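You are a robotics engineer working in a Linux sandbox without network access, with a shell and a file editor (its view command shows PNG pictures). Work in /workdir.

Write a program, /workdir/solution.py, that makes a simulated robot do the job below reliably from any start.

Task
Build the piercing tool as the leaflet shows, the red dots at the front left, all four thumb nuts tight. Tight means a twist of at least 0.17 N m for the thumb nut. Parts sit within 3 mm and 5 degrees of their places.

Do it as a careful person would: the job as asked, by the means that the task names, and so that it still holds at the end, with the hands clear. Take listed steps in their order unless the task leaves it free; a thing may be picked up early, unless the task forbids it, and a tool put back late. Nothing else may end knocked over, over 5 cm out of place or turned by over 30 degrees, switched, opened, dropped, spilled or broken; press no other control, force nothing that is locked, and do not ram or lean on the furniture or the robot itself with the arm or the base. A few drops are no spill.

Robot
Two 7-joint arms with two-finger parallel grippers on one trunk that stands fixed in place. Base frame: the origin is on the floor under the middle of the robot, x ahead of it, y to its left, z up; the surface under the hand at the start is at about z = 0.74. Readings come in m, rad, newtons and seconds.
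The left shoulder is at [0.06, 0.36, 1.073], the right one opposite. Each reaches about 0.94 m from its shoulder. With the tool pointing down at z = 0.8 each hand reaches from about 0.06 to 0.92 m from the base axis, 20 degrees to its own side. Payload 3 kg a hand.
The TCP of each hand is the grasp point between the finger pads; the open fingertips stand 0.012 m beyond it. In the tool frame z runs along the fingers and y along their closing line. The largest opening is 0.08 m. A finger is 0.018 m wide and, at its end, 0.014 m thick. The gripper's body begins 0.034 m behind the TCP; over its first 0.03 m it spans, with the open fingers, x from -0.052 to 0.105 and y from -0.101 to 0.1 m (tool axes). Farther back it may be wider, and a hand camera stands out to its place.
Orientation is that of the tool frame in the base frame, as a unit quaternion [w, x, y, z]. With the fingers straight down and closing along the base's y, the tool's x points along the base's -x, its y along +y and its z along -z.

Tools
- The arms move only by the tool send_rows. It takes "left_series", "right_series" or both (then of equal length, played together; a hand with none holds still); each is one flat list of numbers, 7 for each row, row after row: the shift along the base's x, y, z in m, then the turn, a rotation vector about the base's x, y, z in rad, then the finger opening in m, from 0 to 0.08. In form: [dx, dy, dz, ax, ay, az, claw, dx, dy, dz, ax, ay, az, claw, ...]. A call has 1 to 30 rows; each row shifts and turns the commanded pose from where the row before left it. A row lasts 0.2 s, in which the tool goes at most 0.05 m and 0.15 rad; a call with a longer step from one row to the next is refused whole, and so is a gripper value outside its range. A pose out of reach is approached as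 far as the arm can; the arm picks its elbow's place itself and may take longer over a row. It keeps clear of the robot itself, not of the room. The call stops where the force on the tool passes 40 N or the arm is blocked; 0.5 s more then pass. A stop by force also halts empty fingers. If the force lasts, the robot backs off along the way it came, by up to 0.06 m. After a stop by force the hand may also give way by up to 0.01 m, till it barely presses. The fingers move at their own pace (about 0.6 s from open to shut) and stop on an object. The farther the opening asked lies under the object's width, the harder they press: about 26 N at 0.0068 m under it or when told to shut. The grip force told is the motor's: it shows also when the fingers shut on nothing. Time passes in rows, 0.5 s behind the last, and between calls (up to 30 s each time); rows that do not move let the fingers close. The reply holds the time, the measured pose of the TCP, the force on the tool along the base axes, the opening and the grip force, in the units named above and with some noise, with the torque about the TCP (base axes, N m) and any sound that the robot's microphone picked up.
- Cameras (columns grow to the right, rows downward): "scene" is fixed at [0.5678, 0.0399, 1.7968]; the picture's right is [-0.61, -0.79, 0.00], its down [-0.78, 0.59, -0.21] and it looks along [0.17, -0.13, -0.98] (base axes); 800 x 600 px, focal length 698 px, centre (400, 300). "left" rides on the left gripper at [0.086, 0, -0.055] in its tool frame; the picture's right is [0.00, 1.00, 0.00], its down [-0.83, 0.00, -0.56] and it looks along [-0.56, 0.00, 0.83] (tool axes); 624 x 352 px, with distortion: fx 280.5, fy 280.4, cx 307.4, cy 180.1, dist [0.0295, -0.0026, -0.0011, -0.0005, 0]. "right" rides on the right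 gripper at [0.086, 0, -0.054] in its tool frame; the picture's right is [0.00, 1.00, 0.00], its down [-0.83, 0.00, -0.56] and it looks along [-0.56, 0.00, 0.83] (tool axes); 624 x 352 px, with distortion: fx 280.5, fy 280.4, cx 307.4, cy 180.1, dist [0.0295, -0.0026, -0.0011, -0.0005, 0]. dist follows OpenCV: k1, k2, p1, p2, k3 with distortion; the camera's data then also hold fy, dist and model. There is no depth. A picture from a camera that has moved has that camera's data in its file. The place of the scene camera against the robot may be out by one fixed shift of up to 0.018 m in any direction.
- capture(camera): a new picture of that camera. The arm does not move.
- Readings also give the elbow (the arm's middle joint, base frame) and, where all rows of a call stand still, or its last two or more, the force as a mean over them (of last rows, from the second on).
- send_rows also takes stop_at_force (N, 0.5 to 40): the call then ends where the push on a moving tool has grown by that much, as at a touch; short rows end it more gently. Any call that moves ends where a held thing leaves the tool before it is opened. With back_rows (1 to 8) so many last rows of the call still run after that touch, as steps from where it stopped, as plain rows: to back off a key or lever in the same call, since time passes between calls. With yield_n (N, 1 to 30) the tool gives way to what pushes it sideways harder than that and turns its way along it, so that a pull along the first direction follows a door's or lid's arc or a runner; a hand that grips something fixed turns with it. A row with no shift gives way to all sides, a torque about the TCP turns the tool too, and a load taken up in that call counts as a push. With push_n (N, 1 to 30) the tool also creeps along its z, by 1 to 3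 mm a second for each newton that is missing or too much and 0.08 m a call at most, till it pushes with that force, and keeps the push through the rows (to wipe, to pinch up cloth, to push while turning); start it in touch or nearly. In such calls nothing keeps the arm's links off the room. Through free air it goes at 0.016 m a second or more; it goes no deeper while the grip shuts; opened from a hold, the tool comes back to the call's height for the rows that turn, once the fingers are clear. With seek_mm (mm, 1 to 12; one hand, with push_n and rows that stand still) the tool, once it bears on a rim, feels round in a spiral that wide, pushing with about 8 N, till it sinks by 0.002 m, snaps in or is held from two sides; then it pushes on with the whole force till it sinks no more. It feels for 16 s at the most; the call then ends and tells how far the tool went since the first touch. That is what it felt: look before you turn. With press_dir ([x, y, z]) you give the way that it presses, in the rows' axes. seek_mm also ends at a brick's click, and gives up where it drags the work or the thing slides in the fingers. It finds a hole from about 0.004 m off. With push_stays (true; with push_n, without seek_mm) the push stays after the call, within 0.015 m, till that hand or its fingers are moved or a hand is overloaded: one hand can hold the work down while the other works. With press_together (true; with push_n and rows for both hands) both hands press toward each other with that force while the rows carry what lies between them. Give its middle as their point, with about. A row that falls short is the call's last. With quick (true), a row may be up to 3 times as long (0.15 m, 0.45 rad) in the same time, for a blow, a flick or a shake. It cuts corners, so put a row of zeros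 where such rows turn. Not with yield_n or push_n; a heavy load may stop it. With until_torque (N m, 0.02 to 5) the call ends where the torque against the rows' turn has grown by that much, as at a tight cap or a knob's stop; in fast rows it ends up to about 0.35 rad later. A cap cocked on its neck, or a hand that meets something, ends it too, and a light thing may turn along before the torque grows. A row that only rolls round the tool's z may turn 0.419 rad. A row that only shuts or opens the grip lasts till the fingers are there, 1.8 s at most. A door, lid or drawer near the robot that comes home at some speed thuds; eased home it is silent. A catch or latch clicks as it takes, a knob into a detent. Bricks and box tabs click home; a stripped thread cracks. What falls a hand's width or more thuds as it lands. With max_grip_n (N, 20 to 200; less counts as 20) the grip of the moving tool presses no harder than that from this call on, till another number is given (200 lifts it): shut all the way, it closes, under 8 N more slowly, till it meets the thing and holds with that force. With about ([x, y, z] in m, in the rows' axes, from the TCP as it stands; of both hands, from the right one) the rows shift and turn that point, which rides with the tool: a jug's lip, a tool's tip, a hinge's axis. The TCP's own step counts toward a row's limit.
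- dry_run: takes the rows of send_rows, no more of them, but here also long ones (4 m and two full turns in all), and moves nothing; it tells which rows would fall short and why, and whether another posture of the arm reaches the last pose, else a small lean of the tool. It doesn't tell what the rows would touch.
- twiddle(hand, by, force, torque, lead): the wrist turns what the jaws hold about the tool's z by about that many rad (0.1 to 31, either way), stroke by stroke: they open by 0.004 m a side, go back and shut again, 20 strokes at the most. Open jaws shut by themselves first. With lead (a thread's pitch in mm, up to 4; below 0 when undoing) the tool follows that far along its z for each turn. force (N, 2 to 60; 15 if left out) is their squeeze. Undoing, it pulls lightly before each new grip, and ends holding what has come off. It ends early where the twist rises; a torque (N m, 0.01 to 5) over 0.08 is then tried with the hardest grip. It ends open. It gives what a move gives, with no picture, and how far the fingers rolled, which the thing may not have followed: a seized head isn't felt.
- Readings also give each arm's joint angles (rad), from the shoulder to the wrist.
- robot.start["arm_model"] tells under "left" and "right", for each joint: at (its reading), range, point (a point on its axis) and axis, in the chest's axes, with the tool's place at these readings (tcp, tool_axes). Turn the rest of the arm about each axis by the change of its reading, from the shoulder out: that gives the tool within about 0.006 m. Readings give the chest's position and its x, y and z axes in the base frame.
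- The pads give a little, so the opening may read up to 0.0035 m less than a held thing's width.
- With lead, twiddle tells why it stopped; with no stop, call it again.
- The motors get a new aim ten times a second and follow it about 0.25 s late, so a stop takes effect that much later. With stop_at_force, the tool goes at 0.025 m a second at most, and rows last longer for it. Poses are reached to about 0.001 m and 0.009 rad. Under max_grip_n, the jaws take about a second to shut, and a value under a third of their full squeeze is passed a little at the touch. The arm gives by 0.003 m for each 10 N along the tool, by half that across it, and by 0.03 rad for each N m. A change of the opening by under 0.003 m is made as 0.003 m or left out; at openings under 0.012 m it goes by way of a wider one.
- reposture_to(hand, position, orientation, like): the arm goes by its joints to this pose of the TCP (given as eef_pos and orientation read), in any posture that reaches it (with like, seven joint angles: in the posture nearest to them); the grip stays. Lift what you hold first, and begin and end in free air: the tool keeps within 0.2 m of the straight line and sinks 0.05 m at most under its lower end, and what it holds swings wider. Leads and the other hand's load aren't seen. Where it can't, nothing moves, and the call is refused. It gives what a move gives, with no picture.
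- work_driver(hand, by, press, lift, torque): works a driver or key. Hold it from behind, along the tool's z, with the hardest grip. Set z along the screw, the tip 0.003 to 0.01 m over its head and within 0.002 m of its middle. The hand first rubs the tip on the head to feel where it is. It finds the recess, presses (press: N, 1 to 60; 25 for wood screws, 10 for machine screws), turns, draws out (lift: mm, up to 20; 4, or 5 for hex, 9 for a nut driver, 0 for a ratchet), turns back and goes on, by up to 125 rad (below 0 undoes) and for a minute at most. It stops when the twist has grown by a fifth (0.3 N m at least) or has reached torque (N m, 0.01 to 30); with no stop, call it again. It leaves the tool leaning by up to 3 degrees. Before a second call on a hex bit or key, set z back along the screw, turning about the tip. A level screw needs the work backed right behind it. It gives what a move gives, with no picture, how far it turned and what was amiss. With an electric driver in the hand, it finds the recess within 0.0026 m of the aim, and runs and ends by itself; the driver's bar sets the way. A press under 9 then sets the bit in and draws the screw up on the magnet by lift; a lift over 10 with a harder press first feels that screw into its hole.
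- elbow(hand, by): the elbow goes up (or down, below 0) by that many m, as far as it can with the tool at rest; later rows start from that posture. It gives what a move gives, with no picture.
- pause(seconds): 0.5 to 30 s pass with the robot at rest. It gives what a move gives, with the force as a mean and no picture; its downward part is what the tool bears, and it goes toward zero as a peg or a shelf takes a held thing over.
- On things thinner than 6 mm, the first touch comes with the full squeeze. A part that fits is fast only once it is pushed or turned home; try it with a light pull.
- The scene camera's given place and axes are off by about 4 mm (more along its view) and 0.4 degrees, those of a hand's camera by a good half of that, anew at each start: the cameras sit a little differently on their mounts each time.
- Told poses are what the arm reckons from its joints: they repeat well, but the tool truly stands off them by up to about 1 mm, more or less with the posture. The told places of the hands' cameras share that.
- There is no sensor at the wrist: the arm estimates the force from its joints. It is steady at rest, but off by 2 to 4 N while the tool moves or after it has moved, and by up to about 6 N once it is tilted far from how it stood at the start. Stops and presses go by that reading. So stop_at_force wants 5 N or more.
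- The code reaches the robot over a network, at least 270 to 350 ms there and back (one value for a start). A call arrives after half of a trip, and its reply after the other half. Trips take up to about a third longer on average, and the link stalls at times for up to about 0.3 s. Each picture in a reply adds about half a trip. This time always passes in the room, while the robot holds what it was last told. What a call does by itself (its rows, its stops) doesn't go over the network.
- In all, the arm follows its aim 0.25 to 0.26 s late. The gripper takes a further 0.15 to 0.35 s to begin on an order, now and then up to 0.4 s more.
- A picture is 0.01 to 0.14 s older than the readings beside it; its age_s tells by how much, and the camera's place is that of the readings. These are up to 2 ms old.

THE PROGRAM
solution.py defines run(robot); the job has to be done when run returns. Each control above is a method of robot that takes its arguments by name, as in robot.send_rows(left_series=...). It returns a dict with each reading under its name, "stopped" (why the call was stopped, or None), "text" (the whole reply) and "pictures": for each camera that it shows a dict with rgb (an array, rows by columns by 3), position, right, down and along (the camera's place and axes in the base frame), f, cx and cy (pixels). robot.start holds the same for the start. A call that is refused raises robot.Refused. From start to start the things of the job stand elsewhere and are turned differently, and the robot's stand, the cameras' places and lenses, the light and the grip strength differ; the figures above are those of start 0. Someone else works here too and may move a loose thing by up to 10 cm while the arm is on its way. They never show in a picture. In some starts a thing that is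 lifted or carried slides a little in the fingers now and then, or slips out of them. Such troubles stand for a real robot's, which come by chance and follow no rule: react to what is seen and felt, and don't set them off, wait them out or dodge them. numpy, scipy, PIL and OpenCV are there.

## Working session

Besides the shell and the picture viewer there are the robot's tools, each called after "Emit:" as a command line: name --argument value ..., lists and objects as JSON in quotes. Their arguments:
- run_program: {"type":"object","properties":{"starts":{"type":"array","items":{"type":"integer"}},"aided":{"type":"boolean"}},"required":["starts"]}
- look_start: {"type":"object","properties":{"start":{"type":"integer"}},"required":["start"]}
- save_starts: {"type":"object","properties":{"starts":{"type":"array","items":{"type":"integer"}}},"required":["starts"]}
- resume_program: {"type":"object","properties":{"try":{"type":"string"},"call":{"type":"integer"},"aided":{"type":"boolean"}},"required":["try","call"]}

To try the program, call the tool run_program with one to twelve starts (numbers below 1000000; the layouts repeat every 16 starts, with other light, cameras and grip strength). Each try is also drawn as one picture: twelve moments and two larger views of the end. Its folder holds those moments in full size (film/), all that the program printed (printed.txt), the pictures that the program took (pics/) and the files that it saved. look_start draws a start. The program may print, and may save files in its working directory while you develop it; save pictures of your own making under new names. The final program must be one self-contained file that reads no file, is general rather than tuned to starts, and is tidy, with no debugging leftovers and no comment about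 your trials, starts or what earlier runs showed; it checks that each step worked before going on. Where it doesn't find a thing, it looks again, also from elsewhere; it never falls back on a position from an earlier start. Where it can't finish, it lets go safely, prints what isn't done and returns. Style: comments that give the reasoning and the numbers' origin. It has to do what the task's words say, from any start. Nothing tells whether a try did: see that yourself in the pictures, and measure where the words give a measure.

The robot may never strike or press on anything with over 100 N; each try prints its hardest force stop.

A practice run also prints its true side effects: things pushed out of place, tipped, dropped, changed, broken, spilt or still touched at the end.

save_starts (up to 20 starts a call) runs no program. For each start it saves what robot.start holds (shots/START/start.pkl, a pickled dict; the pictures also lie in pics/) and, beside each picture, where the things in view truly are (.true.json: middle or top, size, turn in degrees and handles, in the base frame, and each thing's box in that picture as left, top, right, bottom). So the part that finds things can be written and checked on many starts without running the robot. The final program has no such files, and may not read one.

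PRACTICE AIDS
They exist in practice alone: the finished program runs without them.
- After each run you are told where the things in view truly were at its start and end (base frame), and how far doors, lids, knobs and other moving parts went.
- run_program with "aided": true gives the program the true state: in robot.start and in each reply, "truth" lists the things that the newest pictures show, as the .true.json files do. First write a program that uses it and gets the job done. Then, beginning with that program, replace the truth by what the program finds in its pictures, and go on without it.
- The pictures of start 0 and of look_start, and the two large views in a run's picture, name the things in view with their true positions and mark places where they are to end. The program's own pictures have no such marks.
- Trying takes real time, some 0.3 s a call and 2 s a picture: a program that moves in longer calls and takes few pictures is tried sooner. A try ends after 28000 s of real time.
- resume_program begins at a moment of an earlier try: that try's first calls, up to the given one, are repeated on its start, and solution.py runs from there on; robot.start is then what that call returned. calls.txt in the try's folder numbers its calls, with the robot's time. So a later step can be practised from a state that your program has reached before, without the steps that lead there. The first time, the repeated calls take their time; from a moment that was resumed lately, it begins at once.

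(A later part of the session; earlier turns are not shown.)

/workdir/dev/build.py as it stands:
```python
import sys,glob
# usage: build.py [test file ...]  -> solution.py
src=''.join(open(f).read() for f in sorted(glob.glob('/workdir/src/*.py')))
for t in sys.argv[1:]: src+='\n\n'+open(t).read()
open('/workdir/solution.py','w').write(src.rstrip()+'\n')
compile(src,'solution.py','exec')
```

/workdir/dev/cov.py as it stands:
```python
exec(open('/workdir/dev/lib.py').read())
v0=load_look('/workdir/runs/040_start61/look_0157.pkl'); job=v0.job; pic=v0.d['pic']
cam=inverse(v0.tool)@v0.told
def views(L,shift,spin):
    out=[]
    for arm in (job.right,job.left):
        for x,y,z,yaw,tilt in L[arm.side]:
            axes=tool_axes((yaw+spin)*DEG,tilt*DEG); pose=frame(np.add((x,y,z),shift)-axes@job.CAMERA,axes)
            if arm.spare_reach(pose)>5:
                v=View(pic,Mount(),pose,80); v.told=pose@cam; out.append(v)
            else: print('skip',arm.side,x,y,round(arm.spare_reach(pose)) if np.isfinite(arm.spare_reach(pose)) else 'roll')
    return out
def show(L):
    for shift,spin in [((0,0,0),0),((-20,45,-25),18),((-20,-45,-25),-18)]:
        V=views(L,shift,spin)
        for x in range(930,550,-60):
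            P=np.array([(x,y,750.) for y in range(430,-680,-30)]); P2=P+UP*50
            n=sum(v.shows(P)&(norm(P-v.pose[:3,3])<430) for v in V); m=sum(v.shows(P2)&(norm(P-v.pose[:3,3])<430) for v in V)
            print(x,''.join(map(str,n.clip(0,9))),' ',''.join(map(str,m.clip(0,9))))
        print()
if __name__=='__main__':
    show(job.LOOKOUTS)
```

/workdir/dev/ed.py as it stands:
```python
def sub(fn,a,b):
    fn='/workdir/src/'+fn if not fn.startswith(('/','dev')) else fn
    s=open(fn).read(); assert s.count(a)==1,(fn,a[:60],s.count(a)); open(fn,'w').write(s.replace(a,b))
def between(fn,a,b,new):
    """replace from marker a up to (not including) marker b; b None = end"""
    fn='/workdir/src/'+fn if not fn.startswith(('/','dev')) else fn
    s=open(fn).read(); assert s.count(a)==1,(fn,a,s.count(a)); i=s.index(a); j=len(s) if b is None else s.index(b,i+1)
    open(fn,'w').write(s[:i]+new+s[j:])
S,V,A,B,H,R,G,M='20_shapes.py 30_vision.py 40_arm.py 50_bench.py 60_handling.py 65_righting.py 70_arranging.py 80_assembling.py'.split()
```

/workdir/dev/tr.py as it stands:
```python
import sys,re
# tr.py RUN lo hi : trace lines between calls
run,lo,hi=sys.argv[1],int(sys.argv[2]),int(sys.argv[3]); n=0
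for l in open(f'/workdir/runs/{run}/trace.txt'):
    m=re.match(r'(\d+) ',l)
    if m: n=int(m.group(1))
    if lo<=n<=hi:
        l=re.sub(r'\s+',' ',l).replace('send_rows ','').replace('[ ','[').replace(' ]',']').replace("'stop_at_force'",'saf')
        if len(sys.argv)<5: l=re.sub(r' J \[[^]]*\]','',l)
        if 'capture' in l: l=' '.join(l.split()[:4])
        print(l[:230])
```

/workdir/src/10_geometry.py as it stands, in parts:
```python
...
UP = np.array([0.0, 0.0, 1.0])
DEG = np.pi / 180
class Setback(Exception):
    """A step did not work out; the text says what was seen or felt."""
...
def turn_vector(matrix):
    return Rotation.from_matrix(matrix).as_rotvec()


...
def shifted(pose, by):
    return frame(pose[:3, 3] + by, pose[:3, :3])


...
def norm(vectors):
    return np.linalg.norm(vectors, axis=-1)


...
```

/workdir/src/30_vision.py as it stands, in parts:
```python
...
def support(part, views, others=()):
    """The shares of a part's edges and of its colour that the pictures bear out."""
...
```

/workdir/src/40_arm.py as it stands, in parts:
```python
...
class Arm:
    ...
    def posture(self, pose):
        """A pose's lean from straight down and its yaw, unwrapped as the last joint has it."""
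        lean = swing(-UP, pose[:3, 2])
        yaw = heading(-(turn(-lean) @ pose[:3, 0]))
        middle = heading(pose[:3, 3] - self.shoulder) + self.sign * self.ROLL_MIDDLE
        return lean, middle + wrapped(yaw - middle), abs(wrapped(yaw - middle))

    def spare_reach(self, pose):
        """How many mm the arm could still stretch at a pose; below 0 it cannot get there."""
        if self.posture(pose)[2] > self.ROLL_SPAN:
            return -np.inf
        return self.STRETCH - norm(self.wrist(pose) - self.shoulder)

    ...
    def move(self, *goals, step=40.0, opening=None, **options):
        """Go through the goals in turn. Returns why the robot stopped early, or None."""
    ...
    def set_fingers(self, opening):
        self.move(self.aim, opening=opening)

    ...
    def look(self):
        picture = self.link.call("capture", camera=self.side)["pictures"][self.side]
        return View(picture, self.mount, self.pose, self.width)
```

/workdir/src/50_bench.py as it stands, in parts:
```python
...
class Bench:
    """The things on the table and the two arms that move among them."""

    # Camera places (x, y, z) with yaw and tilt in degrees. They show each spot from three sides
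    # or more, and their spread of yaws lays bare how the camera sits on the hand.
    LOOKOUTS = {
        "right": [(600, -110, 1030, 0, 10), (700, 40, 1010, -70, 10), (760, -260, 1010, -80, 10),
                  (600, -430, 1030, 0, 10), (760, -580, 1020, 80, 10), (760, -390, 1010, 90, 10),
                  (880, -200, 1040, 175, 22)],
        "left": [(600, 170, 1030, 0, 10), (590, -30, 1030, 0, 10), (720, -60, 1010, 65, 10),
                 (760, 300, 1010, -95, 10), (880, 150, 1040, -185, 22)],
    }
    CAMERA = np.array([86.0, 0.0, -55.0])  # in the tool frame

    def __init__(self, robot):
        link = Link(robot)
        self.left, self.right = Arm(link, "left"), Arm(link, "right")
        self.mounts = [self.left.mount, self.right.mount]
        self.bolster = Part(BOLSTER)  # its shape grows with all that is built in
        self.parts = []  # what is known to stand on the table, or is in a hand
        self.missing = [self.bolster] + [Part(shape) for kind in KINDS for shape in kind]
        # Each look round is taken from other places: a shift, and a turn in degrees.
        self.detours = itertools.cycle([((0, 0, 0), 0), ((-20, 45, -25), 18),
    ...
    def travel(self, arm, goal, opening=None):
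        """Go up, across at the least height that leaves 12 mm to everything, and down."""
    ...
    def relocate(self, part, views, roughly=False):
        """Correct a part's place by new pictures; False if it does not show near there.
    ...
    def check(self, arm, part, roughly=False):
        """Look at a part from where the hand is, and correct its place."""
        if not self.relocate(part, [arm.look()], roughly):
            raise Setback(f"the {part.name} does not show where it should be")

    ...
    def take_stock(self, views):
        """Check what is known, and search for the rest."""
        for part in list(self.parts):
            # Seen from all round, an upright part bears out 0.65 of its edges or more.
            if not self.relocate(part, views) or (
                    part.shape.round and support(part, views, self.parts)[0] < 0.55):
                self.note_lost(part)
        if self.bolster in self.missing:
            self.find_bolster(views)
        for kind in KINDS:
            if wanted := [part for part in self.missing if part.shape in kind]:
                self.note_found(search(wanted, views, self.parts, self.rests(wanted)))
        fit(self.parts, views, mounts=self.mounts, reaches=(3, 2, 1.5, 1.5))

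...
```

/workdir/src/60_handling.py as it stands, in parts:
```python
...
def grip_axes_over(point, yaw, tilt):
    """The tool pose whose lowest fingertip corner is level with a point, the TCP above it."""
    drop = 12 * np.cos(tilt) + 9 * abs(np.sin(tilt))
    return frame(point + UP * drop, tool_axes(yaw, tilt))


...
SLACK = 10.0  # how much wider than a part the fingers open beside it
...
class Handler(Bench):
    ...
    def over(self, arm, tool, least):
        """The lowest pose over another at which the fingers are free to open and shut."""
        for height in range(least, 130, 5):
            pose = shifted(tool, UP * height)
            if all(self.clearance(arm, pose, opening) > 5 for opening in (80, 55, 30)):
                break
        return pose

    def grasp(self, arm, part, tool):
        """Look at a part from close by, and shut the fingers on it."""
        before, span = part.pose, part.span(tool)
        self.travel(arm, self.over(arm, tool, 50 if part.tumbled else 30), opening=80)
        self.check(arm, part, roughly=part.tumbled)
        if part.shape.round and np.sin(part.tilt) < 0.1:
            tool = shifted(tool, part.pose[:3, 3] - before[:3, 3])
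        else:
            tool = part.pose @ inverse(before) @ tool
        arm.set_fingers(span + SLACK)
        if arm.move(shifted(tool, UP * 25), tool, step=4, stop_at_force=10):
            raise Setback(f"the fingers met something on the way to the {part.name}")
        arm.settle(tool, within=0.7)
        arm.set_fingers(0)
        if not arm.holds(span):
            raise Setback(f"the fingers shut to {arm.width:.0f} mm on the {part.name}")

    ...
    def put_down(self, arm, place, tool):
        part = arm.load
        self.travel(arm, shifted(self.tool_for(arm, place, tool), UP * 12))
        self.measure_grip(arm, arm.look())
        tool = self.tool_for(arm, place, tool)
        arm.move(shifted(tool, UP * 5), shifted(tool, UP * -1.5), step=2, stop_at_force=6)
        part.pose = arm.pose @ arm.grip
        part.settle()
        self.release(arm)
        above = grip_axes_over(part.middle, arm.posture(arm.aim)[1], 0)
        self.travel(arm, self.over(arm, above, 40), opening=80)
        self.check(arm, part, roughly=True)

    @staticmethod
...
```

View /workdir/v/lay_all.png

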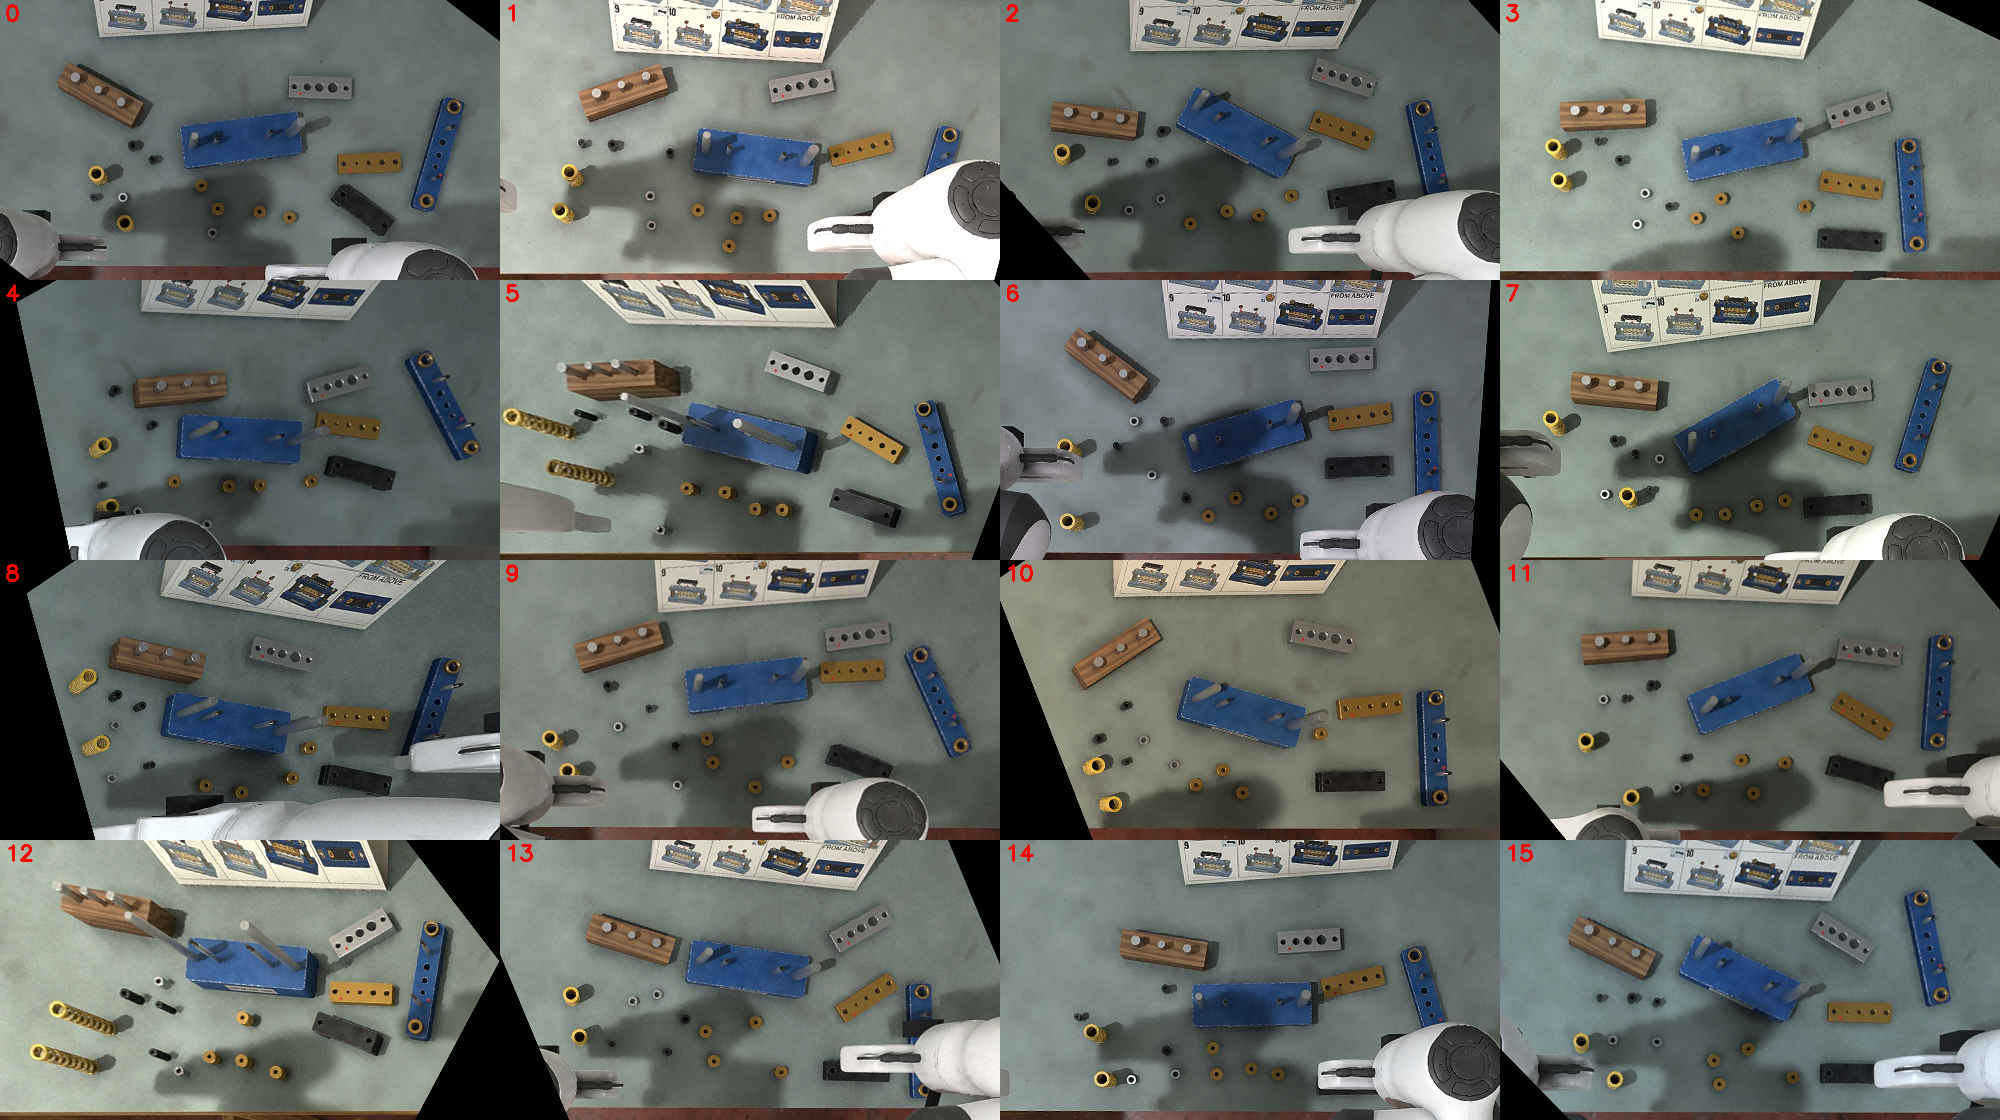

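```bash
cd /workdir && cat > dev/cov2.py <<'E'
__name__='x'
exec(open('/workdir/dev/cov.py').read())
L={
 "right": [(580, -110, 1030, 0, 10), (700, 40, 1010, -55, 10), (760, -260, 1010, -75, 10), (740,-460,1010,-90,10),
           (580, -520, 1030, 0, 10), (580,-330,1030,0,10), (760, -620, 1020, 80, 10), (760, -390, 1010, 90, 10), (760,-450,1030,160,15),
           (870, -200, 1040, 170, 22)],
 "left": [(580, 330, 1030, 0, 10), (580, 160, 1030, 0, 10), (590, -10, 1030, 0, 10), (710, -30, 1010, 50, 10), (750,170,1010,65,10),
          (750, 460, 1010, -95, 10), (760, 270, 1010, -95, 10), (760, 300, 1030, -170, 15), (870, 130, 1040, -185, 22)],
}
show(L)
E
python3 dev/cov2.py
```

```text
930 2333344545556544344434333344343332222   1223234334453333333213333332112322222
870 4444467666687666777767755655665444333   3344455655675666667534545455664443332
810 4465588988998877878777867866776555433   3454568987887667768545756866774454332
750 5666678899999997898877889888777666644   5666667889899987688677788888776666542
690 4555789999989976988877788878876555553   4455679998888776577766686786775555543
630 5555699999888776677566788666666665543   4555567875665674444454546665666655442
570 5555677767665434454455576676666665543   4345555456554334434455444666666554433

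skip right 700 40 2
930 1132223431223322333333334344433221001   1121222111222211000112221232222210000
870 3356567775557664555445444545664432121   1114443541232443234333333434342311120
810 5556779998678775455656677655665533322   3355667885566664443355555544555322322
750 5568888997688888556667778777776544433   3467778785677555455545664777655434422
690 6678989999788886455677887666776654433   5457889877558864324556764566666544421
630 5677767988676754456776688766666654442   4465666775555433334455555666566554431
570 5556789866655433434454335555654444432   5545687666554422322432333444244334432

skip left 710 -30 -11
930 0013333334433343332222212223333323222   0000022211221100222211200122222210011
870 2133445455667668554544556466654343333   1012433344553355542212323353333232222
810 2444555666668876657787776688776455543   1233555654656765634456665556775344333
750 3435556787777776667787767876777766443   3332455665765655544477666556665664333
690 4445577778878787777767668898788666664   4444556777656567445556445568777655554
630 4445566677777677765777656699877666664   3334466664556554554444446678865566554
570 1233556555544557654554566667776555544   1233234543334423454444445556345444431
```

```bash
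cd /workdir && python3 - <<'E'
exec(open('dev/ed.py').read())
between(B,'    LOOKOUTS = {','    CAMERA =','''    LOOKOUTS = {
        "right": [(580, -110, 1030, 0, 10), (690, 20, 1010, -55, 10), (760, -260, 1010, -75, 10),
                  (740, -460, 1010, -90, 10), (580, -520, 1030, 0, 10), (580, -330, 1030, 0, 10),
                  (760, -620, 1020, 80, 10), (760, -390, 1010, 90, 10), (760, -450, 1030, 160, 15),
                  (870, -200, 1040, 170, 22)],
        "left": [(580, 330, 1030, 0, 10), (580, 160, 1030, 0, 10), (590, -10, 1030, 0, 10),
                 (695, -15, 1010, 50, 10), (750, 170, 1010, 65, 10), (750, 460, 1010, -95, 10),
                 (760, 270, 1010, -95, 10), (760, 300, 1030, -170, 15), (870, 130, 1040, -185, 22)],
    }
''')
sub(B,'''            # Seen from all round, an upright part bears out 0.65 of its edges or more.
            if not self.relocate(part, views) or (
                    part.shape.round and support(part, views, self.parts)[0] < 0.55):''','''            # Seen from all round, an upright part bears out half of its edges or more.
            if not self.relocate(part, views) or (
                    part.shape.round and support(part, views, self.parts)[0] < 0.5):''')
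sub(H,'''    def grasp(self, arm, part, tool):
        """Look at a part from close by, and shut the fingers on it."""
        before, span = part.pose, part.span(tool)
        self.travel(arm, self.over(arm, tool, 50 if part.tumbled else 30), opening=80)
        self.check(arm, part, roughly=part.tumbled)
''','''    def inspect(self, arm, part, tool, height, roughly):
        """Correct a part's place from over a pose, or from other sides if it is hidden there."""
        views, yaw = [], arm.posture(tool)[1]
        sides = [grip_axes_over(part.middle, yaw + spin * DEG, 0) for spin in (90, -90, 180)]
        for pose in (self.over(arm, pose, height) for pose in [tool, *sides]):
            if arm.spare_reach(pose) > 3:
                self.travel(arm, pose, opening=80)
                views.append(arm.look())
                if self.relocate(part, views, roughly):
                    return
        raise Setback(f"the {part.name} does not show where it should be")

    def grasp(self, arm, part, tool):
        """Look at a part from close by, and shut the fingers on it."""
        before, span = part.pose, part.span(tool)
        self.inspect(arm, part, tool, 50 if part.tumbled else 30, roughly=part.tumbled)
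''')
sub(H,'''        arm.set_fingers(span + SLACK)
        if arm.move(shifted(tool, UP * 25), tool''','''        if norm(turn_vector(arm.aim[:3, :3].T @ tool[:3, :3])) > 0.3:
            self.travel(arm, self.over(arm, tool, 30))
        arm.set_fingers(span + SLACK)
        if arm.move(shifted(tool, UP * 25), tool''')
sub(H,'''        self.travel(arm, self.over(arm, above, 40), opening=80)
        self.check(arm, part, roughly=True)
''','''        self.inspect(arm, part, above, 40, roughly=True)
''')
E
python3 dev/cov.py | grep -c skip; python3 dev/build.py dev/t_common.py
```

```text
0
```

Emit:
run_program --starts '[64,65,66,67,68,69,70,71]' --aided true

```text
start 64: the program ran to its end; ended at 2044 s after 920 calls; force stops 0; side effects: none; picture: runs/041_start64/film.png
truly, at the start (base frame, m): bolster middle [0.793, -0.109, 0.796], turned -82.0 degrees; die plate middle [0.901, -0.27, 0.747], turned -92.0 degrees; small die button middle [0.678, 0.186, 0.751], turned -86.0 degrees; small punch middle [0.881, 0.172, 0.773], turned -118.0 degrees; medium die button middle [0.754, 0.067, 0.751], turned -124.0 degrees; medium punch middle [0.857, 0.128, 0.773], turned -118.0 degrees; large die button middle [0.782, 0.107, 0.751], turned -69.0 degrees; large punch middle [0.904, 0.216, 0.773], turned -118.0 degrees; spacer middle [0.608, -0.054, 0.746], turned -90.0 degrees; spacer middle [0.679, 0.127, 0.746], turned -55.0 degrees; stripper plate middle [0.75, -0.371, 0.745], turned -88.0 degrees; die spring middle [0.624, 0.12, 0.77], turned -118.0 degrees; die spring middle [0.719, 0.175, 0.77], turned -81.0 degrees; punch holder middle [0.767, -0.509, 0.761], turned -16.0 degrees; backing plate middle [0.654, -0.356, 0.75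], turned -126.0 degrees; thumb nut middle [0.703, -0.031, 0.747], turned -60.0 degrees
truly, at the end (base frame, m): bolster middle [0.701, -0.041, 0.796], turned -92.0 degrees; die plate middle [0.701, -0.041, 0.772], turned -92.0 degrees; small punch middle [0.702, -0.015, 0.823], turned -27.0 degrees; medium punch middle [0.701, -0.039, 0.823], turned -26.0 degrees; large punch middle [0.701, -0.066, 0.823], turned -59.0 degrees; spacer middle [0.7, -0.093, 0.785], turned 126.0 degrees; stripper plate middle [0.701, -0.041, 0.796], turned -92.0 degrees; die spring middle [0.704, 0.058, 0.795], turned -118.0 degrees; die spring middle [0.698, -0.139, 0.795], turned 120.0 degrees; punch holder middle [0.701, -0.041, 0.847], turned -92.0 degrees; backing plate middle [0.701, -0.041, 0.85], turned -92.0 degrees; thumb nut middle [0.703, 0.011, 0.808], turned 71.0 degrees; thumb nut middle [0.7, -0.093, 0.808], turned -9.0 degrees; thumb nut middle [0.703, 0.011, 0.867], turned -19.0 degrees; thumb nut middle [0.699, -0.093, 0.867], turned -40.0 degrees
setback: the medium die button did not come up
in place: die plate
in place: small die button
in place: medium die button
setback: the large die button does not show where it should be
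in place: large die button
in place: left spacer
in place: right spacer
setback: the right arm did not get to its goal (stopped in row 4 (right hand): the held thing left the tool; the commanded pose is now the measured one)
in place: stripper plate
in place: lower left thumb nut
in place: lower right thumb nut
in place: left die spring
in place: right die spring
in place: punch holder
in place: small punch
in place: medium punch
in place: large punch
in place: backing plate
in place: upper left thumb nut
in place: upper right thumb nut

start 65: the program ran to its end; ended at 2273 s after 1052 calls; force stops 0; side effects: none; picture: runs/041_start65/film.png
truly, at the start (base frame, m): bolster middle [0.769, -0.139, 0.796], turned -98.0 degrees; die plate middle [0.914, -0.234, 0.747], turned -79.0 degrees; small die button middle [0.799, 0.204, 0.751], turned -110.0 degrees; small punch middle [0.897, 0.12, 0.773], turned -71.0 degrees; medium die button middle [0.779, 0.028, 0.751], turned -67.0 degrees; medium punch middle [0.913, 0.073, 0.773], turned -71.0 degrees; large die button middle [0.795, 0.143, 0.751], turned -108.0 degrees; large punch middle [0.88, 0.167, 0.773], turned -71.0 degrees; spacer middle [0.636, 0.066, 0.746], turned -78.0 degrees; spacer middle [0.695, 0.069, 0.746], turned -72.0 degrees; stripper plate middle [0.788, -0.355, 0.745], turned -76.0 degrees; die spring middle [0.656, 0.237, 0.77], turned -64.0 degrees; die spring middle [0.73, 0.219, 0.77], turned -105.0 degrees; punch holder middle [0.719, -0.5, 0.761], turned -17.0 degrees; backing plate middle [0.641, -0.363, 0.75], turned -75.0 degrees; thumb nut middle [0.594, -0.089, 0.747], turned -96.0 degrees
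truly, at the end (base frame, m): bolster middle [0.705, -0.029, 0.796], turned -89.0 degrees; die plate middle [0.705, -0.029, 0.772], turned -89.0 degrees; small punch middle [0.705, -0.003, 0.823], turned 10.0 degrees; medium punch middle [0.705, -0.027, 0.823], turned 9.0 degrees; large punch middle [0.706, -0.054, 0.823], turned -32.0 degrees; spacer middle [0.706, -0.081, 0.785], turned -97.0 degrees; stripper plate middle [0.705, -0.029, 0.796], turned -89.0 degrees; die spring middle [0.707, -0.127, 0.795], turned 135.0 degrees; die spring middle [0.702, 0.07, 0.795], turned -115.0 degrees; punch holder middle [0.705, -0.029, 0.847], turned -89.0 degrees; backing plate middle [0.705, -0.029, 0.85], turned -89.0 degrees; thumb nut middle [0.704, 0.023, 0.867], turned -5.0 degrees; thumb nut middle [0.704, 0.023, 0.808], turned 15.0 degrees; thumb nut middle [0.706, -0.081, 0.867], turned -19.0 degrees; thumb nut middle [0.707, -0.081, 0.808], turned -62.0 degrees
setback: the medium die button did not come up
setback: the left arm did not get to its goal (stopped in row 5 (left hand): the held thing left the tool; the commanded pose is now the measured one)
in place: die plate
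setback: the left arm did not get to its goal (stopped in row 5 (left hand): the held thing left the tool; the commanded pose is now the measured one)
setback: the fingers met something on the way to the small die button
in place: small die button
in place: medium die button
in place: large die button
in place: left spacer
in place: right spacer
in place: stripper plate
in place: lower left thumb nut
in place: lower right thumb nut
in place: left die spring
in place: right die spring
in place: punch holder
in place: small punch
in place: medium punch
in place: large punch
in place: backing plate
in place: upper left thumb nut
in place: upper right thumb nut

start 66: the program ran to its end; ended at 3559 s after 2074 calls; force stops 1, the hardest at 40 N; side effects: none; picture: runs/041_start66/film.png
truly, at the start (base frame, m): bolster middle [0.817, -0.107, 0.796], turned -118.0 degrees; die plate middle [0.928, -0.324, 0.747], turned -108.0 degrees; small die button middle [0.761, 0.147, 0.751], turned -97.0 degrees; small punch middle [0.841, 0.18, 0.773], turned -97.0 degrees; medium die button middle [0.76, 0.068, 0.751], turned -56.0 degrees; medium punch middle [0.835, 0.131, 0.773], turned -97.0 degrees; large die button middle [0.821, 0.045, 0.751], turned -79.0 degrees; large punch middle [0.848, 0.23, 0.773], turned -97.0 degrees; spacer middle [0.687, 0.046, 0.746], turned -63.0 degrees; spacer middle [0.664, 0.111, 0.746], turned -79.0 degrees; stripper plate middle [0.824, -0.322, 0.745], turned -111.0 degrees; die spring middle [0.674, 0.184, 0.77], turned -75.0 degrees; die spring middle [0.771, 0.243, 0.77], turned -88.0 degrees; punch holder middle [0.766, -0.498, 0.761], turned 12.0 degrees; backing plate middle [0.693, -0.358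, 0.75], turned -81.0 degrees; thumb nut middle [0.637, -0.012, 0.747], turned -121.0 degrees
truly, at the end (base frame, m): bolster middle [0.721, -0.014, 0.796], turned -91.0 degrees; die plate middle [0.721, -0.014, 0.772], turned -90.0 degrees; small punch middle [0.841, 0.18, 0.773], turned -97.0 degrees; medium punch middle [0.835, 0.131, 0.773], turned -97.0 degrees; large punch middle [0.848, 0.23, 0.773], turned -97.0 degrees; spacer middle [0.72, -0.066, 0.785], turned -41.0 degrees; stripper plate middle [0.721, -0.014, 0.796], turned -90.0 degrees; die spring middle [0.722, 0.084, 0.795], turned -84.0 degrees; die spring middle [0.72, -0.111, 0.795], turned 104.0 degrees; punch holder middle [0.77, -0.5, 0.761], turned 16.0 degrees; backing plate middle [0.693, -0.358, 0.75], turned -81.0 degrees; thumb nut middle [0.722, 0.038, 0.808], turned -15.0 degrees; thumb nut middle [0.72, -0.066, 0.808], turned -16.0 degrees; thumb nut middle [0.652, -0.15, 0.747], turned -80.0 degrees; thumb nut middle [0.691, -0.215, 0.747], turned -75.0 degrees
in place: die plate
in place: small die button
in place: medium die button
in place: large die button
in place: left spacer
in place: right spacer
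in place: stripper plate
in place: lower left thumb nut
in place: lower right thumb nut
in place: left die spring
in place: right die spring
setback: no hand can bring the punch holder to its seat
setback: no hand can bring the punch holder to its seat
setback: no hand can bring the punch holder to its seat
STOP 1188 stopped in row 8 (right hand): the force on the tool passed its limit at 40 N (the readings are from after the
setback: no hand can bring the punch holder to its seat
setback: no hand can bring the punch holder to its seat
setback: no hand can bring the punch holder to its seat
setback: no hand can bring the punch holder to its seat
setback: no hand can bring the punch holder to its seat
eight attempts have failed; not done: punch holder, small punch, medium punch, large punch, backing plate, upper left thumb nut, upper right thumb nut

start 67: the program ran to its end; ended at 2085 s after 907 calls; force stops 0; side effects: none; picture: runs/041_start67/film.png
truly, at the start (base frame, m): bolster middle [0.786, -0.113, 0.796], turned -78.0 degrees; die plate middle [0.868, -0.35, 0.747], turned -73.0 degrees; small die button middle [0.803, 0.177, 0.751], turned -92.0 degrees; small punch middle [0.854, 0.165, 0.773], turned -87.0 degrees; medium die button middle [0.67, 0.033, 0.751], turned -70.0 degrees; medium punch middle [0.857, 0.115, 0.773], turned -87.0 degrees; large die button middle [0.764, 0.133, 0.751], turned -64.0 degrees; large punch middle [0.852, 0.215, 0.773], turned -87.0 degrees; spacer middle [0.698, 0.083, 0.746], turned -119.0 degrees; spacer middle [0.635, 0.098, 0.746], turned -98.0 degrees; stripper plate middle [0.715, -0.337, 0.745], turned -99.0 degrees; die spring middle [0.717, 0.246, 0.77], turned -94.0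 degrees; die spring middle [0.782, 0.257, 0.77], turned -78.0 degrees; punch holder middle [0.695, -0.458, 0.761], turned 4.0 degrees; backing plate middle [0.603, -0.332, 0.75], turned -94.0 degrees; thumb nut middle [0.647, -0.021, 0.747], turned -64.0 degrees
truly, at the end (base frame, m): bolster middle [0.702, -0.04, 0.796], turned -92.0 degrees; die plate middle [0.702, -0.04, 0.772], turned -92.0 degrees; small punch middle [0.703, -0.014, 0.823], turned 3.0 degrees; medium punch middle [0.702, -0.038, 0.823], turned -9.0 degrees; large punch middle [0.701, -0.065, 0.823], turned -48.0 degrees; spacer middle [0.7, -0.092, 0.785], turned 1.0 degrees; stripper plate middle [0.702, -0.04, 0.796], turned -92.0 degrees; die spring middle [0.699, -0.138, 0.795], turned -143.0 degrees; die spring middle [0.704, 0.059, 0.795], turned -99.0 degrees; punch holder middle [0.702, -0.04, 0.847], turned -92.0 degrees; backing plate middle [0.702, -0.04, 0.85], turned -92.0 degrees; thumb nut middle [0.704, 0.012, 0.867], turned -13.0 degrees; thumb nut middle [0.704, 0.012, 0.808], turned 41.0 degrees; thumb nut middle [0.701, -0.092, 0.808], turned 6.0 degrees; thumb nut middle [0.7, -0.092, 0.867], turned -7.0 degrees
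in place: die plate
in place: small die button
in place: medium die button
in place: large die button
in place: left spacer
in place: right spacer
in place: stripper plate
setback: the lower left thumb nut does not get tight
in place: lower left thumb nut
in place: lower right thumb nut
setback: the left arm did not get to its goal (stopped in row 4 (left hand): the held thing left the tool; the commanded pose is now the measured one)
in place: left die spring
in place: right die spring
in place: punch holder
in place: small punch
in place: medium punch
in place: large punch
in place: backing plate
in place: upper left thumb nut
in place: upper right thumb nut

start 68: the program ran to its end; ended at 3337 s after 2047 calls; force stops 0; side effects: none; picture: runs/041_start68/film.png
truly, at the start (base frame, m): bolster middle [0.752, -0.096, 0.796], turned -93.0 degrees; die plate middle [0.865, -0.299, 0.747], turned -74.0 degrees; small die button middle [0.66, 0.177, 0.751], turned -114.0 degrees; small punch middle [0.851, 0.026, 0.773], turned -84.0 degrees; medium die button middle [0.78, 0.077, 0.751], turned -112.0 degrees; medium punch middle [0.856, -0.024, 0.773], turned -84.0 degrees; large die button middle [0.849, 0.152, 0.751], turned -101.0 degrees; large punch middle [0.845, 0.076, 0.773], turned -84.0 degrees; spacer middle [0.583, -0.036, 0.746], turned -125.0 degrees; spacer middle [0.608, 0.103, 0.746], turned -89.0 degrees; stripper plate middle [0.782, -0.32, 0.745], turned -98.0 degrees; die spring middle [0.615, 0.17, 0.77], turned -78.0 degrees; die spring middle [0.731, 0.185, 0.77], turned -67.0 degrees; punch holder middle [0.822, -0.51, 0.761], turned 28.0 degrees; backing plate middle [0.686, -0.342, 0.75], turned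 -105.0 degrees; thumb nut middle [0.668, 0.03, 0.747], turned -123.0 degrees
truly, at the end (base frame, m): bolster middle [0.682, -0.05, 0.796], turned -87.0 degrees; die plate middle [0.682, -0.05, 0.772], turned -87.0 degrees; small punch middle [0.82, 0.039, 0.773], turned -84.0 degrees; medium punch middle [0.826, -0.012, 0.773], turned -83.0 degrees; large punch middle [0.816, 0.088, 0.773], turned -85.0 degrees; spacer middle [0.679, 0.002, 0.785], turned -165.0 degrees; spacer middle [0.684, -0.102, 0.785], turned 41.0 degrees; stripper plate middle [0.682, -0.049, 0.796], turned -88.0 degrees; die spring middle [0.677, 0.049, 0.795], turned -88.0 degrees; die spring middle [0.687, -0.147, 0.795], turned 132.0 degrees; punch holder middle [0.81, -0.51, 0.761], turned 23.0 degrees; backing plate middle [0.686, -0.342, 0.75], turned -105.0 degrees; thumb nut middle [0.679, 0.002, 0.808], turned -146.0 degrees; thumb nut middle [0.684, -0.102, 0.808], turned -27.0 degrees; thumb nut middle [0.609, -0.191, 0.747], turned -35.0 degrees; thumb nut middle [0.669, -0.244, 0.747], turned -66.0 degrees
in place: die plate
in place: small die button
in place: medium die button
in place: large die button
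in place: left spacer
in place: right spacer
in place: stripper plate
in place: lower left thumb nut
in place: lower right thumb nut
in place: left die spring
in place: right die spring
setback: no hand can bring the punch holder to its seat
setback: no hand can bring the punch holder to its seat
setback: no hand can bring the punch holder to its seat
setback: no hand can bring the punch holder to its seat
setback: no hand can bring the punch holder to its seat
setback: no hand can bring the punch holder to its seat
setback: no hand can bring the punch holder to its seat
setback: no hand can bring the punch holder to its seat
eight attempts have failed; not done: punch holder, small punch, medium punch, large punch, backing plate, upper left thumb nut, upper right thumb nut

start 69: the program ran to its end; ended at 2447 s after 1585 calls; force stops 0; side effects: none; picture: runs/041_start69/film.png
truly, at the start (base frame, m): bolster middle [0.765, -0.135, 0.796], turned -104.0 degrees; die plate middle [0.901, -0.229, 0.747], turned -110.0 degrees; small die button middle [0.815, 0.198, 0.751], turned -90.0 degrees; small punch middle [0.879, 0.108, 0.773], turned -86.0 degrees; medium die button middle [0.817, 0.088, 0.751], turned -80.0 degrees; medium punch middle [0.883, 0.059, 0.773], turned -86.0 degrees; large die button middle [0.791, 0.029, 0.751], turned -57.0 degrees; large punch middle [0.876, 0.158, 0.773], turned -86.0 degrees; spacer middle [0.748, 0.092, 0.746], turned -101.0 degrees; spacer middle [0.584, 0.05, 0.746], turned -55.0 degrees; stripper plate middle [0.765, -0.374, 0.745], turned -121.0 degrees; die spring middle [0.691, 0.173, 0.77], turned -113.0 degrees; die spring middle [0.785, 0.25, 0.77], turned -63.0 degrees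; punch holder middle [0.726, -0.511, 0.761], turned 15.0 degrees; backing plate middle [0.626, -0.362, 0.75], turned -109.0 degrees; thumb nut middle [0.667, -0.008, 0.747], turned -77.0 degrees
truly, at the end (base frame, m): bolster middle [0.707, -0.029, 0.796], turned -89.0 degrees; die plate middle [0.811, -0.21, 0.747], turned -119.0 degrees; small die button middle [0.821, 0.301, 0.751], turned -120.0 degrees; small punch middle [0.855, 0.116, 0.774], turned -86.0 degrees; medium die button middle [0.751, 0.2, 0.751], turned -20.0 degrees; medium punch middle [0.857, 0.065, 0.773], turned -88.0 degrees; large die button middle [0.77, 0.15, 0.751], turned 93.0 degrees; large punch middle [0.856, 0.165, 0.773], turned -89.0 degrees; spacer middle [0.639, 0.14, 0.746], turned -131.0 degrees; spacer middle [0.584, 0.05, 0.746], turned -55.0 degrees; stripper plate middle [0.765, -0.374, 0.745], turned -121.0 degrees; die spring middle [0.691, 0.173, 0.77], turned -113.0 degrees; die spring middle [0.785, 0.25, 0.77], turned -63.0 degrees; punch holder middle [0.726, -0.511, 0.761], turned 15.0 degrees; backing plate middle [0.626, -0.362, 0.75], turned -109.0 degrees; thumb nut middle [0.61, -0.01, 0.747], turned -77.0 degrees
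setback: no hand can bring the die plate to its seat
setback: no hand can bring the die plate to its seat
setback: no hand can bring the die plate to its seat
setback: no hand can bring the die plate to its seat
setback: no hand can bring the die plate to its seat
setback: no hand can bring the die plate to its seat
setback: the right arm did not get to its goal (stopped in row 1 (right hand): the held thing left the tool; the commanded pose is now the measured one)
setback: no hand can bring the die plate to its seat
eight attempts have failed; not done: die plate, small die button, medium die button, large die button, left spacer, right spacer, stripper plate, lower left thumb nut, lower right thumb nut, left die spring, right die spring, punch holder, small punch, medium punch, large punch, backing plate, upper left thumb nut, upper right thumb nut

start 70: the program ran to its end; ended at 1986 s after 895 calls; force stops 1, the hardest at 40 N; side effects: none; picture: runs/041_start70/film.png
truly, at the start (base frame, m): bolster middle [0.773, -0.11, 0.796], turned -73.0 degrees; die plate middle [0.93, -0.307, 0.747], turned -87.0 degrees; small die button middle [0.753, 0.143, 0.751], turned -58.0 degrees; small punch middle [0.911, 0.161, 0.773], turned -127.0 degrees; medium die button middle [0.803, 0.048, 0.751], turned -101.0 degrees; medium punch middle [0.881, 0.121, 0.773], turned -127.0 degrees; large die button middle [0.648, 0.003, 0.751], turned -87.0 degrees; large punch middle [0.941, 0.201, 0.773], turned -127.0 degrees; spacer middle [0.804, 0.11, 0.746], turned -88.0 degrees; spacer middle [0.697, 0.073, 0.746], turned -91.0 degrees; stripper plate middle [0.816, -0.345, 0.745], turned -82.0 degrees; die spring middle [0.598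, 0.227, 0.77], turned -76.0 degrees; die spring middle [0.741, 0.232, 0.77], turned -110.0 degrees; punch holder middle [0.751, -0.479, 0.761], turned 2.0 degrees; backing plate middle [0.713, -0.339, 0.75], turned -87.0 degrees; thumb nut middle [0.614, -0.041, 0.747], turned -74.0 degrees
truly, at the end (base frame, m): bolster middle [0.696, -0.046, 0.796], turned -89.0 degrees; die plate middle [0.696, -0.046, 0.772], turned -89.0 degrees; small punch middle [0.696, -0.02, 0.823], turned -35.0 degrees; medium punch middle [0.696, -0.044, 0.823], turned -54.0 degrees; large punch middle [0.697, -0.071, 0.823], turned -65.0 degrees; spacer middle [0.697, -0.098, 0.785], turned 22.0 degrees; stripper plate middle [0.696, -0.046, 0.796], turned -89.0 degrees; die spring middle [0.698, -0.144, 0.795], turned 125.0 degrees; die spring middle [0.694, 0.053, 0.795], turned -120.0 degrees; punch holder middle [0.696, -0.046, 0.847], turned -89.0 degrees; backing plate middle [0.696, -0.046, 0.85], turned -89.0 degrees; thumb nut middle [0.695, 0.006, 0.808], turned 34.0 degrees; thumb nut middle [0.697, -0.098, 0.808], turned 18.0 degrees; thumb nut middle [0.695, 0.006, 0.867], turned -40.0 degrees; thumb nut middle [0.697, -0.098, 0.867], turned -3.0 degrees
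setback: the thumb nut does not show where it should be
STOP 228 stopped in row 8 (right hand): the force on the tool passed its limit at 40 N (the readings are from after the
setback: the die plate does not show where it should be
in place: die plate
in place: small die button
in place: medium die button
in place: large die button
in place: left spacer
in place: right spacer
in place: stripper plate
in place: lower left thumb nut
in place: lower right thumb nut
in place: left die spring
in place: right die spring
in place: punch holder
in place: small punch
in place: medium punch
in place: large punch
in place: backing plate
in place: upper left thumb nut
in place: upper right thumb nut

start 71: the program ran to its end; ended at 3116 s after 1458 calls; force stops 0; side effects: none; picture: runs/041_start71/film.png
truly, at the start (base frame, m): bolster middle [0.797, -0.103, 0.796], turned -61.0 degrees; die plate middle [0.868, -0.315, 0.747], turned -84.0 degrees; small die button middle [0.672, 0.067, 0.751], turned -92.0 degrees; small punch middle [0.868, 0.134, 0.773], turned -96.0 degrees; medium die button middle [0.744, 0.095, 0.751], turned -89.0 degrees; medium punch middle [0.863, 0.085, 0.773], turned -96.0 degrees; large die button middle [0.771, 0.136, 0.751], turned -56.0 degrees; large punch middle [0.873, 0.184, 0.773], turned -96.0 degrees; spacer middle [0.735, 0.048, 0.746], turned -110.0 degrees; spacer middle [0.665, 0.158, 0.746], turned -89.0 degrees; stripper plate middle [0.763, -0.317, 0.745], turned -110.0 degrees; die spring middle [0.653, 0.107, 0.77], turned -93.0 degrees; die spring middle [0.8, 0.252, 0.77], turned -95.0 degrees; punch holder middle [0.821, -0.483, 0.761], turned -18.0 degrees; backing plate middle [0.639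, -0.307, 0.75], turned -87.0 degrees; thumb nut middle [0.622, -0.025, 0.747], turned -62.0 degrees
truly, at the end (base frame, m): bolster middle [0.702, -0.04, 0.796], turned -92.0 degrees; die plate middle [0.702, -0.04, 0.772], turned -92.0 degrees; small punch middle [0.868, 0.134, 0.773], turned -96.0 degrees; medium punch middle [0.863, 0.085, 0.773], turned -96.0 degrees; large punch middle [0.873, 0.184, 0.773], turned -96.0 degrees; spacer middle [0.7, -0.092, 0.785], turned -21.0 degrees; stripper plate middle [0.702, -0.041, 0.796], turned -92.0 degrees; die spring middle [0.707, 0.058, 0.795], turned -96.0 degrees; die spring middle [0.698, -0.138, 0.795], turned 115.0 degrees; punch holder middle [0.811, -0.193, 0.761], turned 88.0 degrees; backing plate middle [0.639, -0.307, 0.75], turned -87.0 degrees; thumb nut middle [0.704, 0.012, 0.808], turned 64.0 degrees; thumb nut middle [0.7, -0.092, 0.808], turned -136.0 degrees; thumb nut middle [0.6, -0.15, 0.747], turned -105.0 degrees; thumb nut middle [0.65, -0.204, 0.747], turned -68.0 degrees
in place: die plate
in place: small die button
in place: medium die button
in place: large die button
in place: left spacer
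in place: right spacer
in place: stripper plate
in place: lower left thumb nut
in place: lower right thumb nut
in place: left die spring
in place: right die spring
setback: the punch holder does not go onto its seat
setback: the punch holder does not go onto its seat
setback: the punch holder does not go onto its seat
setback: the punch holder does not go onto its seat
setback: the punch holder does not go onto its seat
setback: the punch holder does not go onto its seat
setback: the punch holder does not go onto its seat
setback: the punch holder does not go onto its seat
eight attempts have failed; not done: punch holder, small punch, medium punch, large punch, backing plate, upper left thumb nut, upper right thumb nut
```

```bash
cd /workdir; grep -n "^#" runs/041_start71/trace.txt | grep -v support | sed -n 1,400p | awk '/die spring/{f=1} f' | head -60; python3 dev/tr.py 041_start70 205 232
```

```text
50:# free ['die spring', ''] real 157
51:# take ['left', 'die spring', ''] real 157
59:# put_down ['left', '', ''] real 178
64:# measure_grip ['left', ''] real 182
66:#   grip change [-1.93 -0.05 -0.24] [ 0.03 -1.37  0.  ]
80:# free ['medium die button', ''] real 189
81:# take ['left', 'medium die button', ''] real 189
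91:# put_down ['left', '', ''] real 199
96:# measure_grip ['left', ''] real 204
98:#   grip change [-0.91  0.   -0.12] [-0.   -0.64  0.  ]
113:# free ['small die button', ''] real 213
114:# take ['left', 'small die button', ''] real 213
125:# put_down ['left', '', ''] real 222
130:# measure_grip ['left', ''] real 227
132:#   grip change [ 0.22 -0.01  0.05] [-0.02 -0.26 -0.  ]
147:# free ['thumb nut', ''] real 235
148:# take ['right', 'thumb nut', ''] real 235
158:# put_down ['right', '', ''] real 247
163:# measure_grip ['right', ''] real 253
165:#   grip change [0.17 0.06 0.02] [ 0.01 -0.29  0.  ]
180:# free ['spacer', ''] real 262
181:# take ['left', 'spacer', ''] real 262
192:# put_down ['left', '', ''] real 275
197:# measure_grip ['left', ''] real 281
199:#   grip change [0.02 0.02 0.01] [ 0.01 -0.29  0.  ]
214:# pull_pillar ['', ''] real 289
234:# pull_pillar ['', ''] real 310
254:# pull_pillar ['', ''] real 330
275:# pull_pillar ['', ''] real 349
295:# pull_pillar ['', ''] real 366
316:# bring_stand [] real 383
317:# install ['die plate'] real 383
318:# choose ['die plate'] real 383
319:# free ['die plate'] real 383
320:# bring_plate ['die plate'] real 383
321:# free ['stripper plate', ''] real 383
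322:# take ['right', 'stripper plate', ''] real 383
332:# put_down ['right', '', ''] real 396
337:# measure_grip ['right', ''] real 401
339:#   grip change [ 0.04  0.35 -0.15] [0.05 0.45 0.12]
372:#   chose right [ 832.88 -317.56  747.  ] tilt 14
373:# take ['right', 'die plate', ''] real 426
387:# measure_grip ['right', ''] real 450
389:#   grip change [-0.33  0.04  0.54] [-0.01  0.63  0.08]
390:# sight_tool [''] real 450
397:# seen_height ['right', 'die plate', '', ''] real 466
400:#   seen -0.22903306952764524
401:# install ['small die button'] real 467
402:# choose ['small die button'] real 467
403:#   chose left [610.12  49.54 751.  ] tilt 0
404:# take ['left', 'small die button', ''] real 467
419:# measure_grip ['left', ''] real 486
421:#   grip change [0.08 0.02 0.01] [ 0.02 -0.1   0.  ]
422:# sight_tool [''] real 486
430:# seen_height ['left', 'small die button', '', ''] real 510
433:#   seen 7.10661807730196
434:# press_home ['small die button'] real 511
453:# install ['medium die button'] real 536
454:# choose ['medium die button'] real 536
455:#   chose left [720.14 149.5  751.  ] tilt 0
205 402.7 r 1 [0. 0. 0.] 0.0 -> [768.9 -122.1 823.8] F [-0.5, 1.1, 1.6] w 18.6 35.9 
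206 406.6 r 15 [-42.11 -9.31 0.] 0.0 -> [731.8 -138.3 824.6] F [11.5, -5.1, 0.7] w 19.0 36.5 
207 407.9 r 2 [4.75 -6.49 -0.] 0.0 -> [731.8 -138.3 824.6] F [-1.6, 3.1, 1.0] w 19.0 36.2 
208 409.3 r 1 [0. 0. 0.] 36.0 -> [731.7 -138.4 823.5] F [-1.3, 2.0, -0.3] w 36.1 0.1 
209 411.2 r 5 [0. 0. 45.] 36.0 -> [732.2 -138.5 868.8] F [1.1, 2.5, 0.4] w 36.1 0.0 
210 412.8 r 1 [0. 0. 0.] 80.0 -> [732.1 -138.3 868.6] F [0.6, 2.0, 0.5] w 80.2 0.0 
211 412.8 capture r
# support bolster [0.78 0.64] [711.61 -43.79 740.] 
# support bolster [0.78 0.64] [711.6 -43.8 740.] 
# support bolster [0.78 0.64] [711.61 -43.8 740.] 
# support bolster [0.19 0.49] [711.34 -43.1 740.] 
# support bolster [0.23 0.59] [720.08 -42.49 740.] 
# support bolster [0.13 0.38] [720.74 -38.56 740.] 
# support bolster [0.16 0.55] [723.72 -38.45 740.] 
# pull_pillar ['', ''] real 409 
212 415.4 r 3 [0.46 -1.29 -0.] 80.0 -> [732. -139.5 869.1] F [-1.6, 2.5, -1.9] w 80.2 0.1 
213 415.4 capture r
# support bolster [0.78 0.63] [711.49 -43.53 740.] 
214 418.8 r 10 [-0.06 0.28 -45.] 36.0 {saf: 10} -> [732.3 -139.6 823.5] F [-0.5, 1.5, 0.9] w 35.7 0.1 
215 420.3 r 1 [0. 0. 0.] 0.0 -> [732.2 -139.6 823.4] F [-0.8, 1.0, 1.2] w 18.6 36.4 
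216 423.9 r 14 [-40.4 2. 0.] 0.0 -> [697.1 -146.6 823.8] F [11.7, -12.4, 0.8] w 18.6 36.3 
217 425.4 r 3 [5.3 -9.28 -0.] 0.0 -> [697.1 -146.5 823.8] F [1.0, 1.3, 0.9] w 19.0 35.6 
218 426.9 r 1 [0. 0. 0.] 36.0 -> [697.2 -147.1 823.8] F [0.4, 2.5, -0.1] w 35.7 0.1 
219 428.8 r 5 [0. 0. 45.] 36.0 -> [696.5 -147. 869.1] F [-1.2, 3.0, 0.4] w 35.7 0.1 
220 430.7 r 1 [0. 0. 0.] 80.0 -> [696.5 -146.9 868.9] F [-1.3, 3.0, 0.4] w 79.8 0.0 
221 430.7 capture r
# support bolster [0.81 0.66] [690.79 -49.44 740.] 
# support bolster [0.82 0.66] [690.79 -49.45 740.] 
# support bolster [0.82 0.66] [690.79 -49.44 740.] 
# support bolster [0.15 0.48] [697.61 -51.28 740.] 
# support bolster [0.23 0.64] [697.61 -49.72 740.] 
# support bolster [0.11 0.4] [698.85 -45.42 740.] 
# support bolster [0.2 0.6] [702.36 -47.96 740.] 
# pull_pillar ['', ''] real 424 
222 432.8 r 1 [0. 0. 10.] 80.0 -> [696.8 -147.4 878.7] F [0.1, 2.8, -1.5] w 79.8 0.2 
223 437.6 r 20 [-12.59 194.95 0.] 80.0 -> [685.3 46.9 878.8] F [1.0, 1.5, -1.8] w 79.8 0.1 
224 438.7 r 1 [-0.79 1.45 -9.8] 80.0 -> [683.8 48.3 869.6] F [-1.5, 3.2, -1.3] w 79.8 0.1 
225 438.7 capture r
# support bolster [0.79 0.79] [691.05 -49.82 740.] 
226 442.3 r 10 [0.36 -0.36 -45.] 36.0 {saf: 10} -> [684.3 47.9 823.8] F [-1.4, 1.3, 2.3] w 36.5 0.0 
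227 443.8 r 1 [0. 0. 0.] 0.0 -> [684.5 48. 824.] F [0.5, 1.4, 3.0] w 16.0 35.6 
228 446.1 r 10 [23.11 14.4 0.] 0.0 -> [694.2 52.2 821.6] F [-1.9, 1.2, 1.1] w 16.0 36.1 stopped in row 8 (right hand): the force on the tool passed its limit at 40 N (the readings are from after the 
229 447.1 r 1 [0. 0. 2.4] 0.0 -> [694.2 52.2 821.6] F [-0.1, 2.9, -3.5] w 16.0 36.0 
230 449.4 r 1 [0. 0. 0.] 36.0 -> [694.3 52.2 821.8] F [-0.6, 2.7, 1.2] w 35.7 0.1 
231 451.4 r 5 [0. 0. 45.] 36.0 -> [694.1 52.5 869.4] F [-1.0, 2.4, -0.2] w 35.7 0.1 
232 452.9 r 1 [0. 0. 0.] 80.0 -> [694. 52.4 868.9] F [-1.3, 1.9, 0.3] w 80.2 0.0 
```

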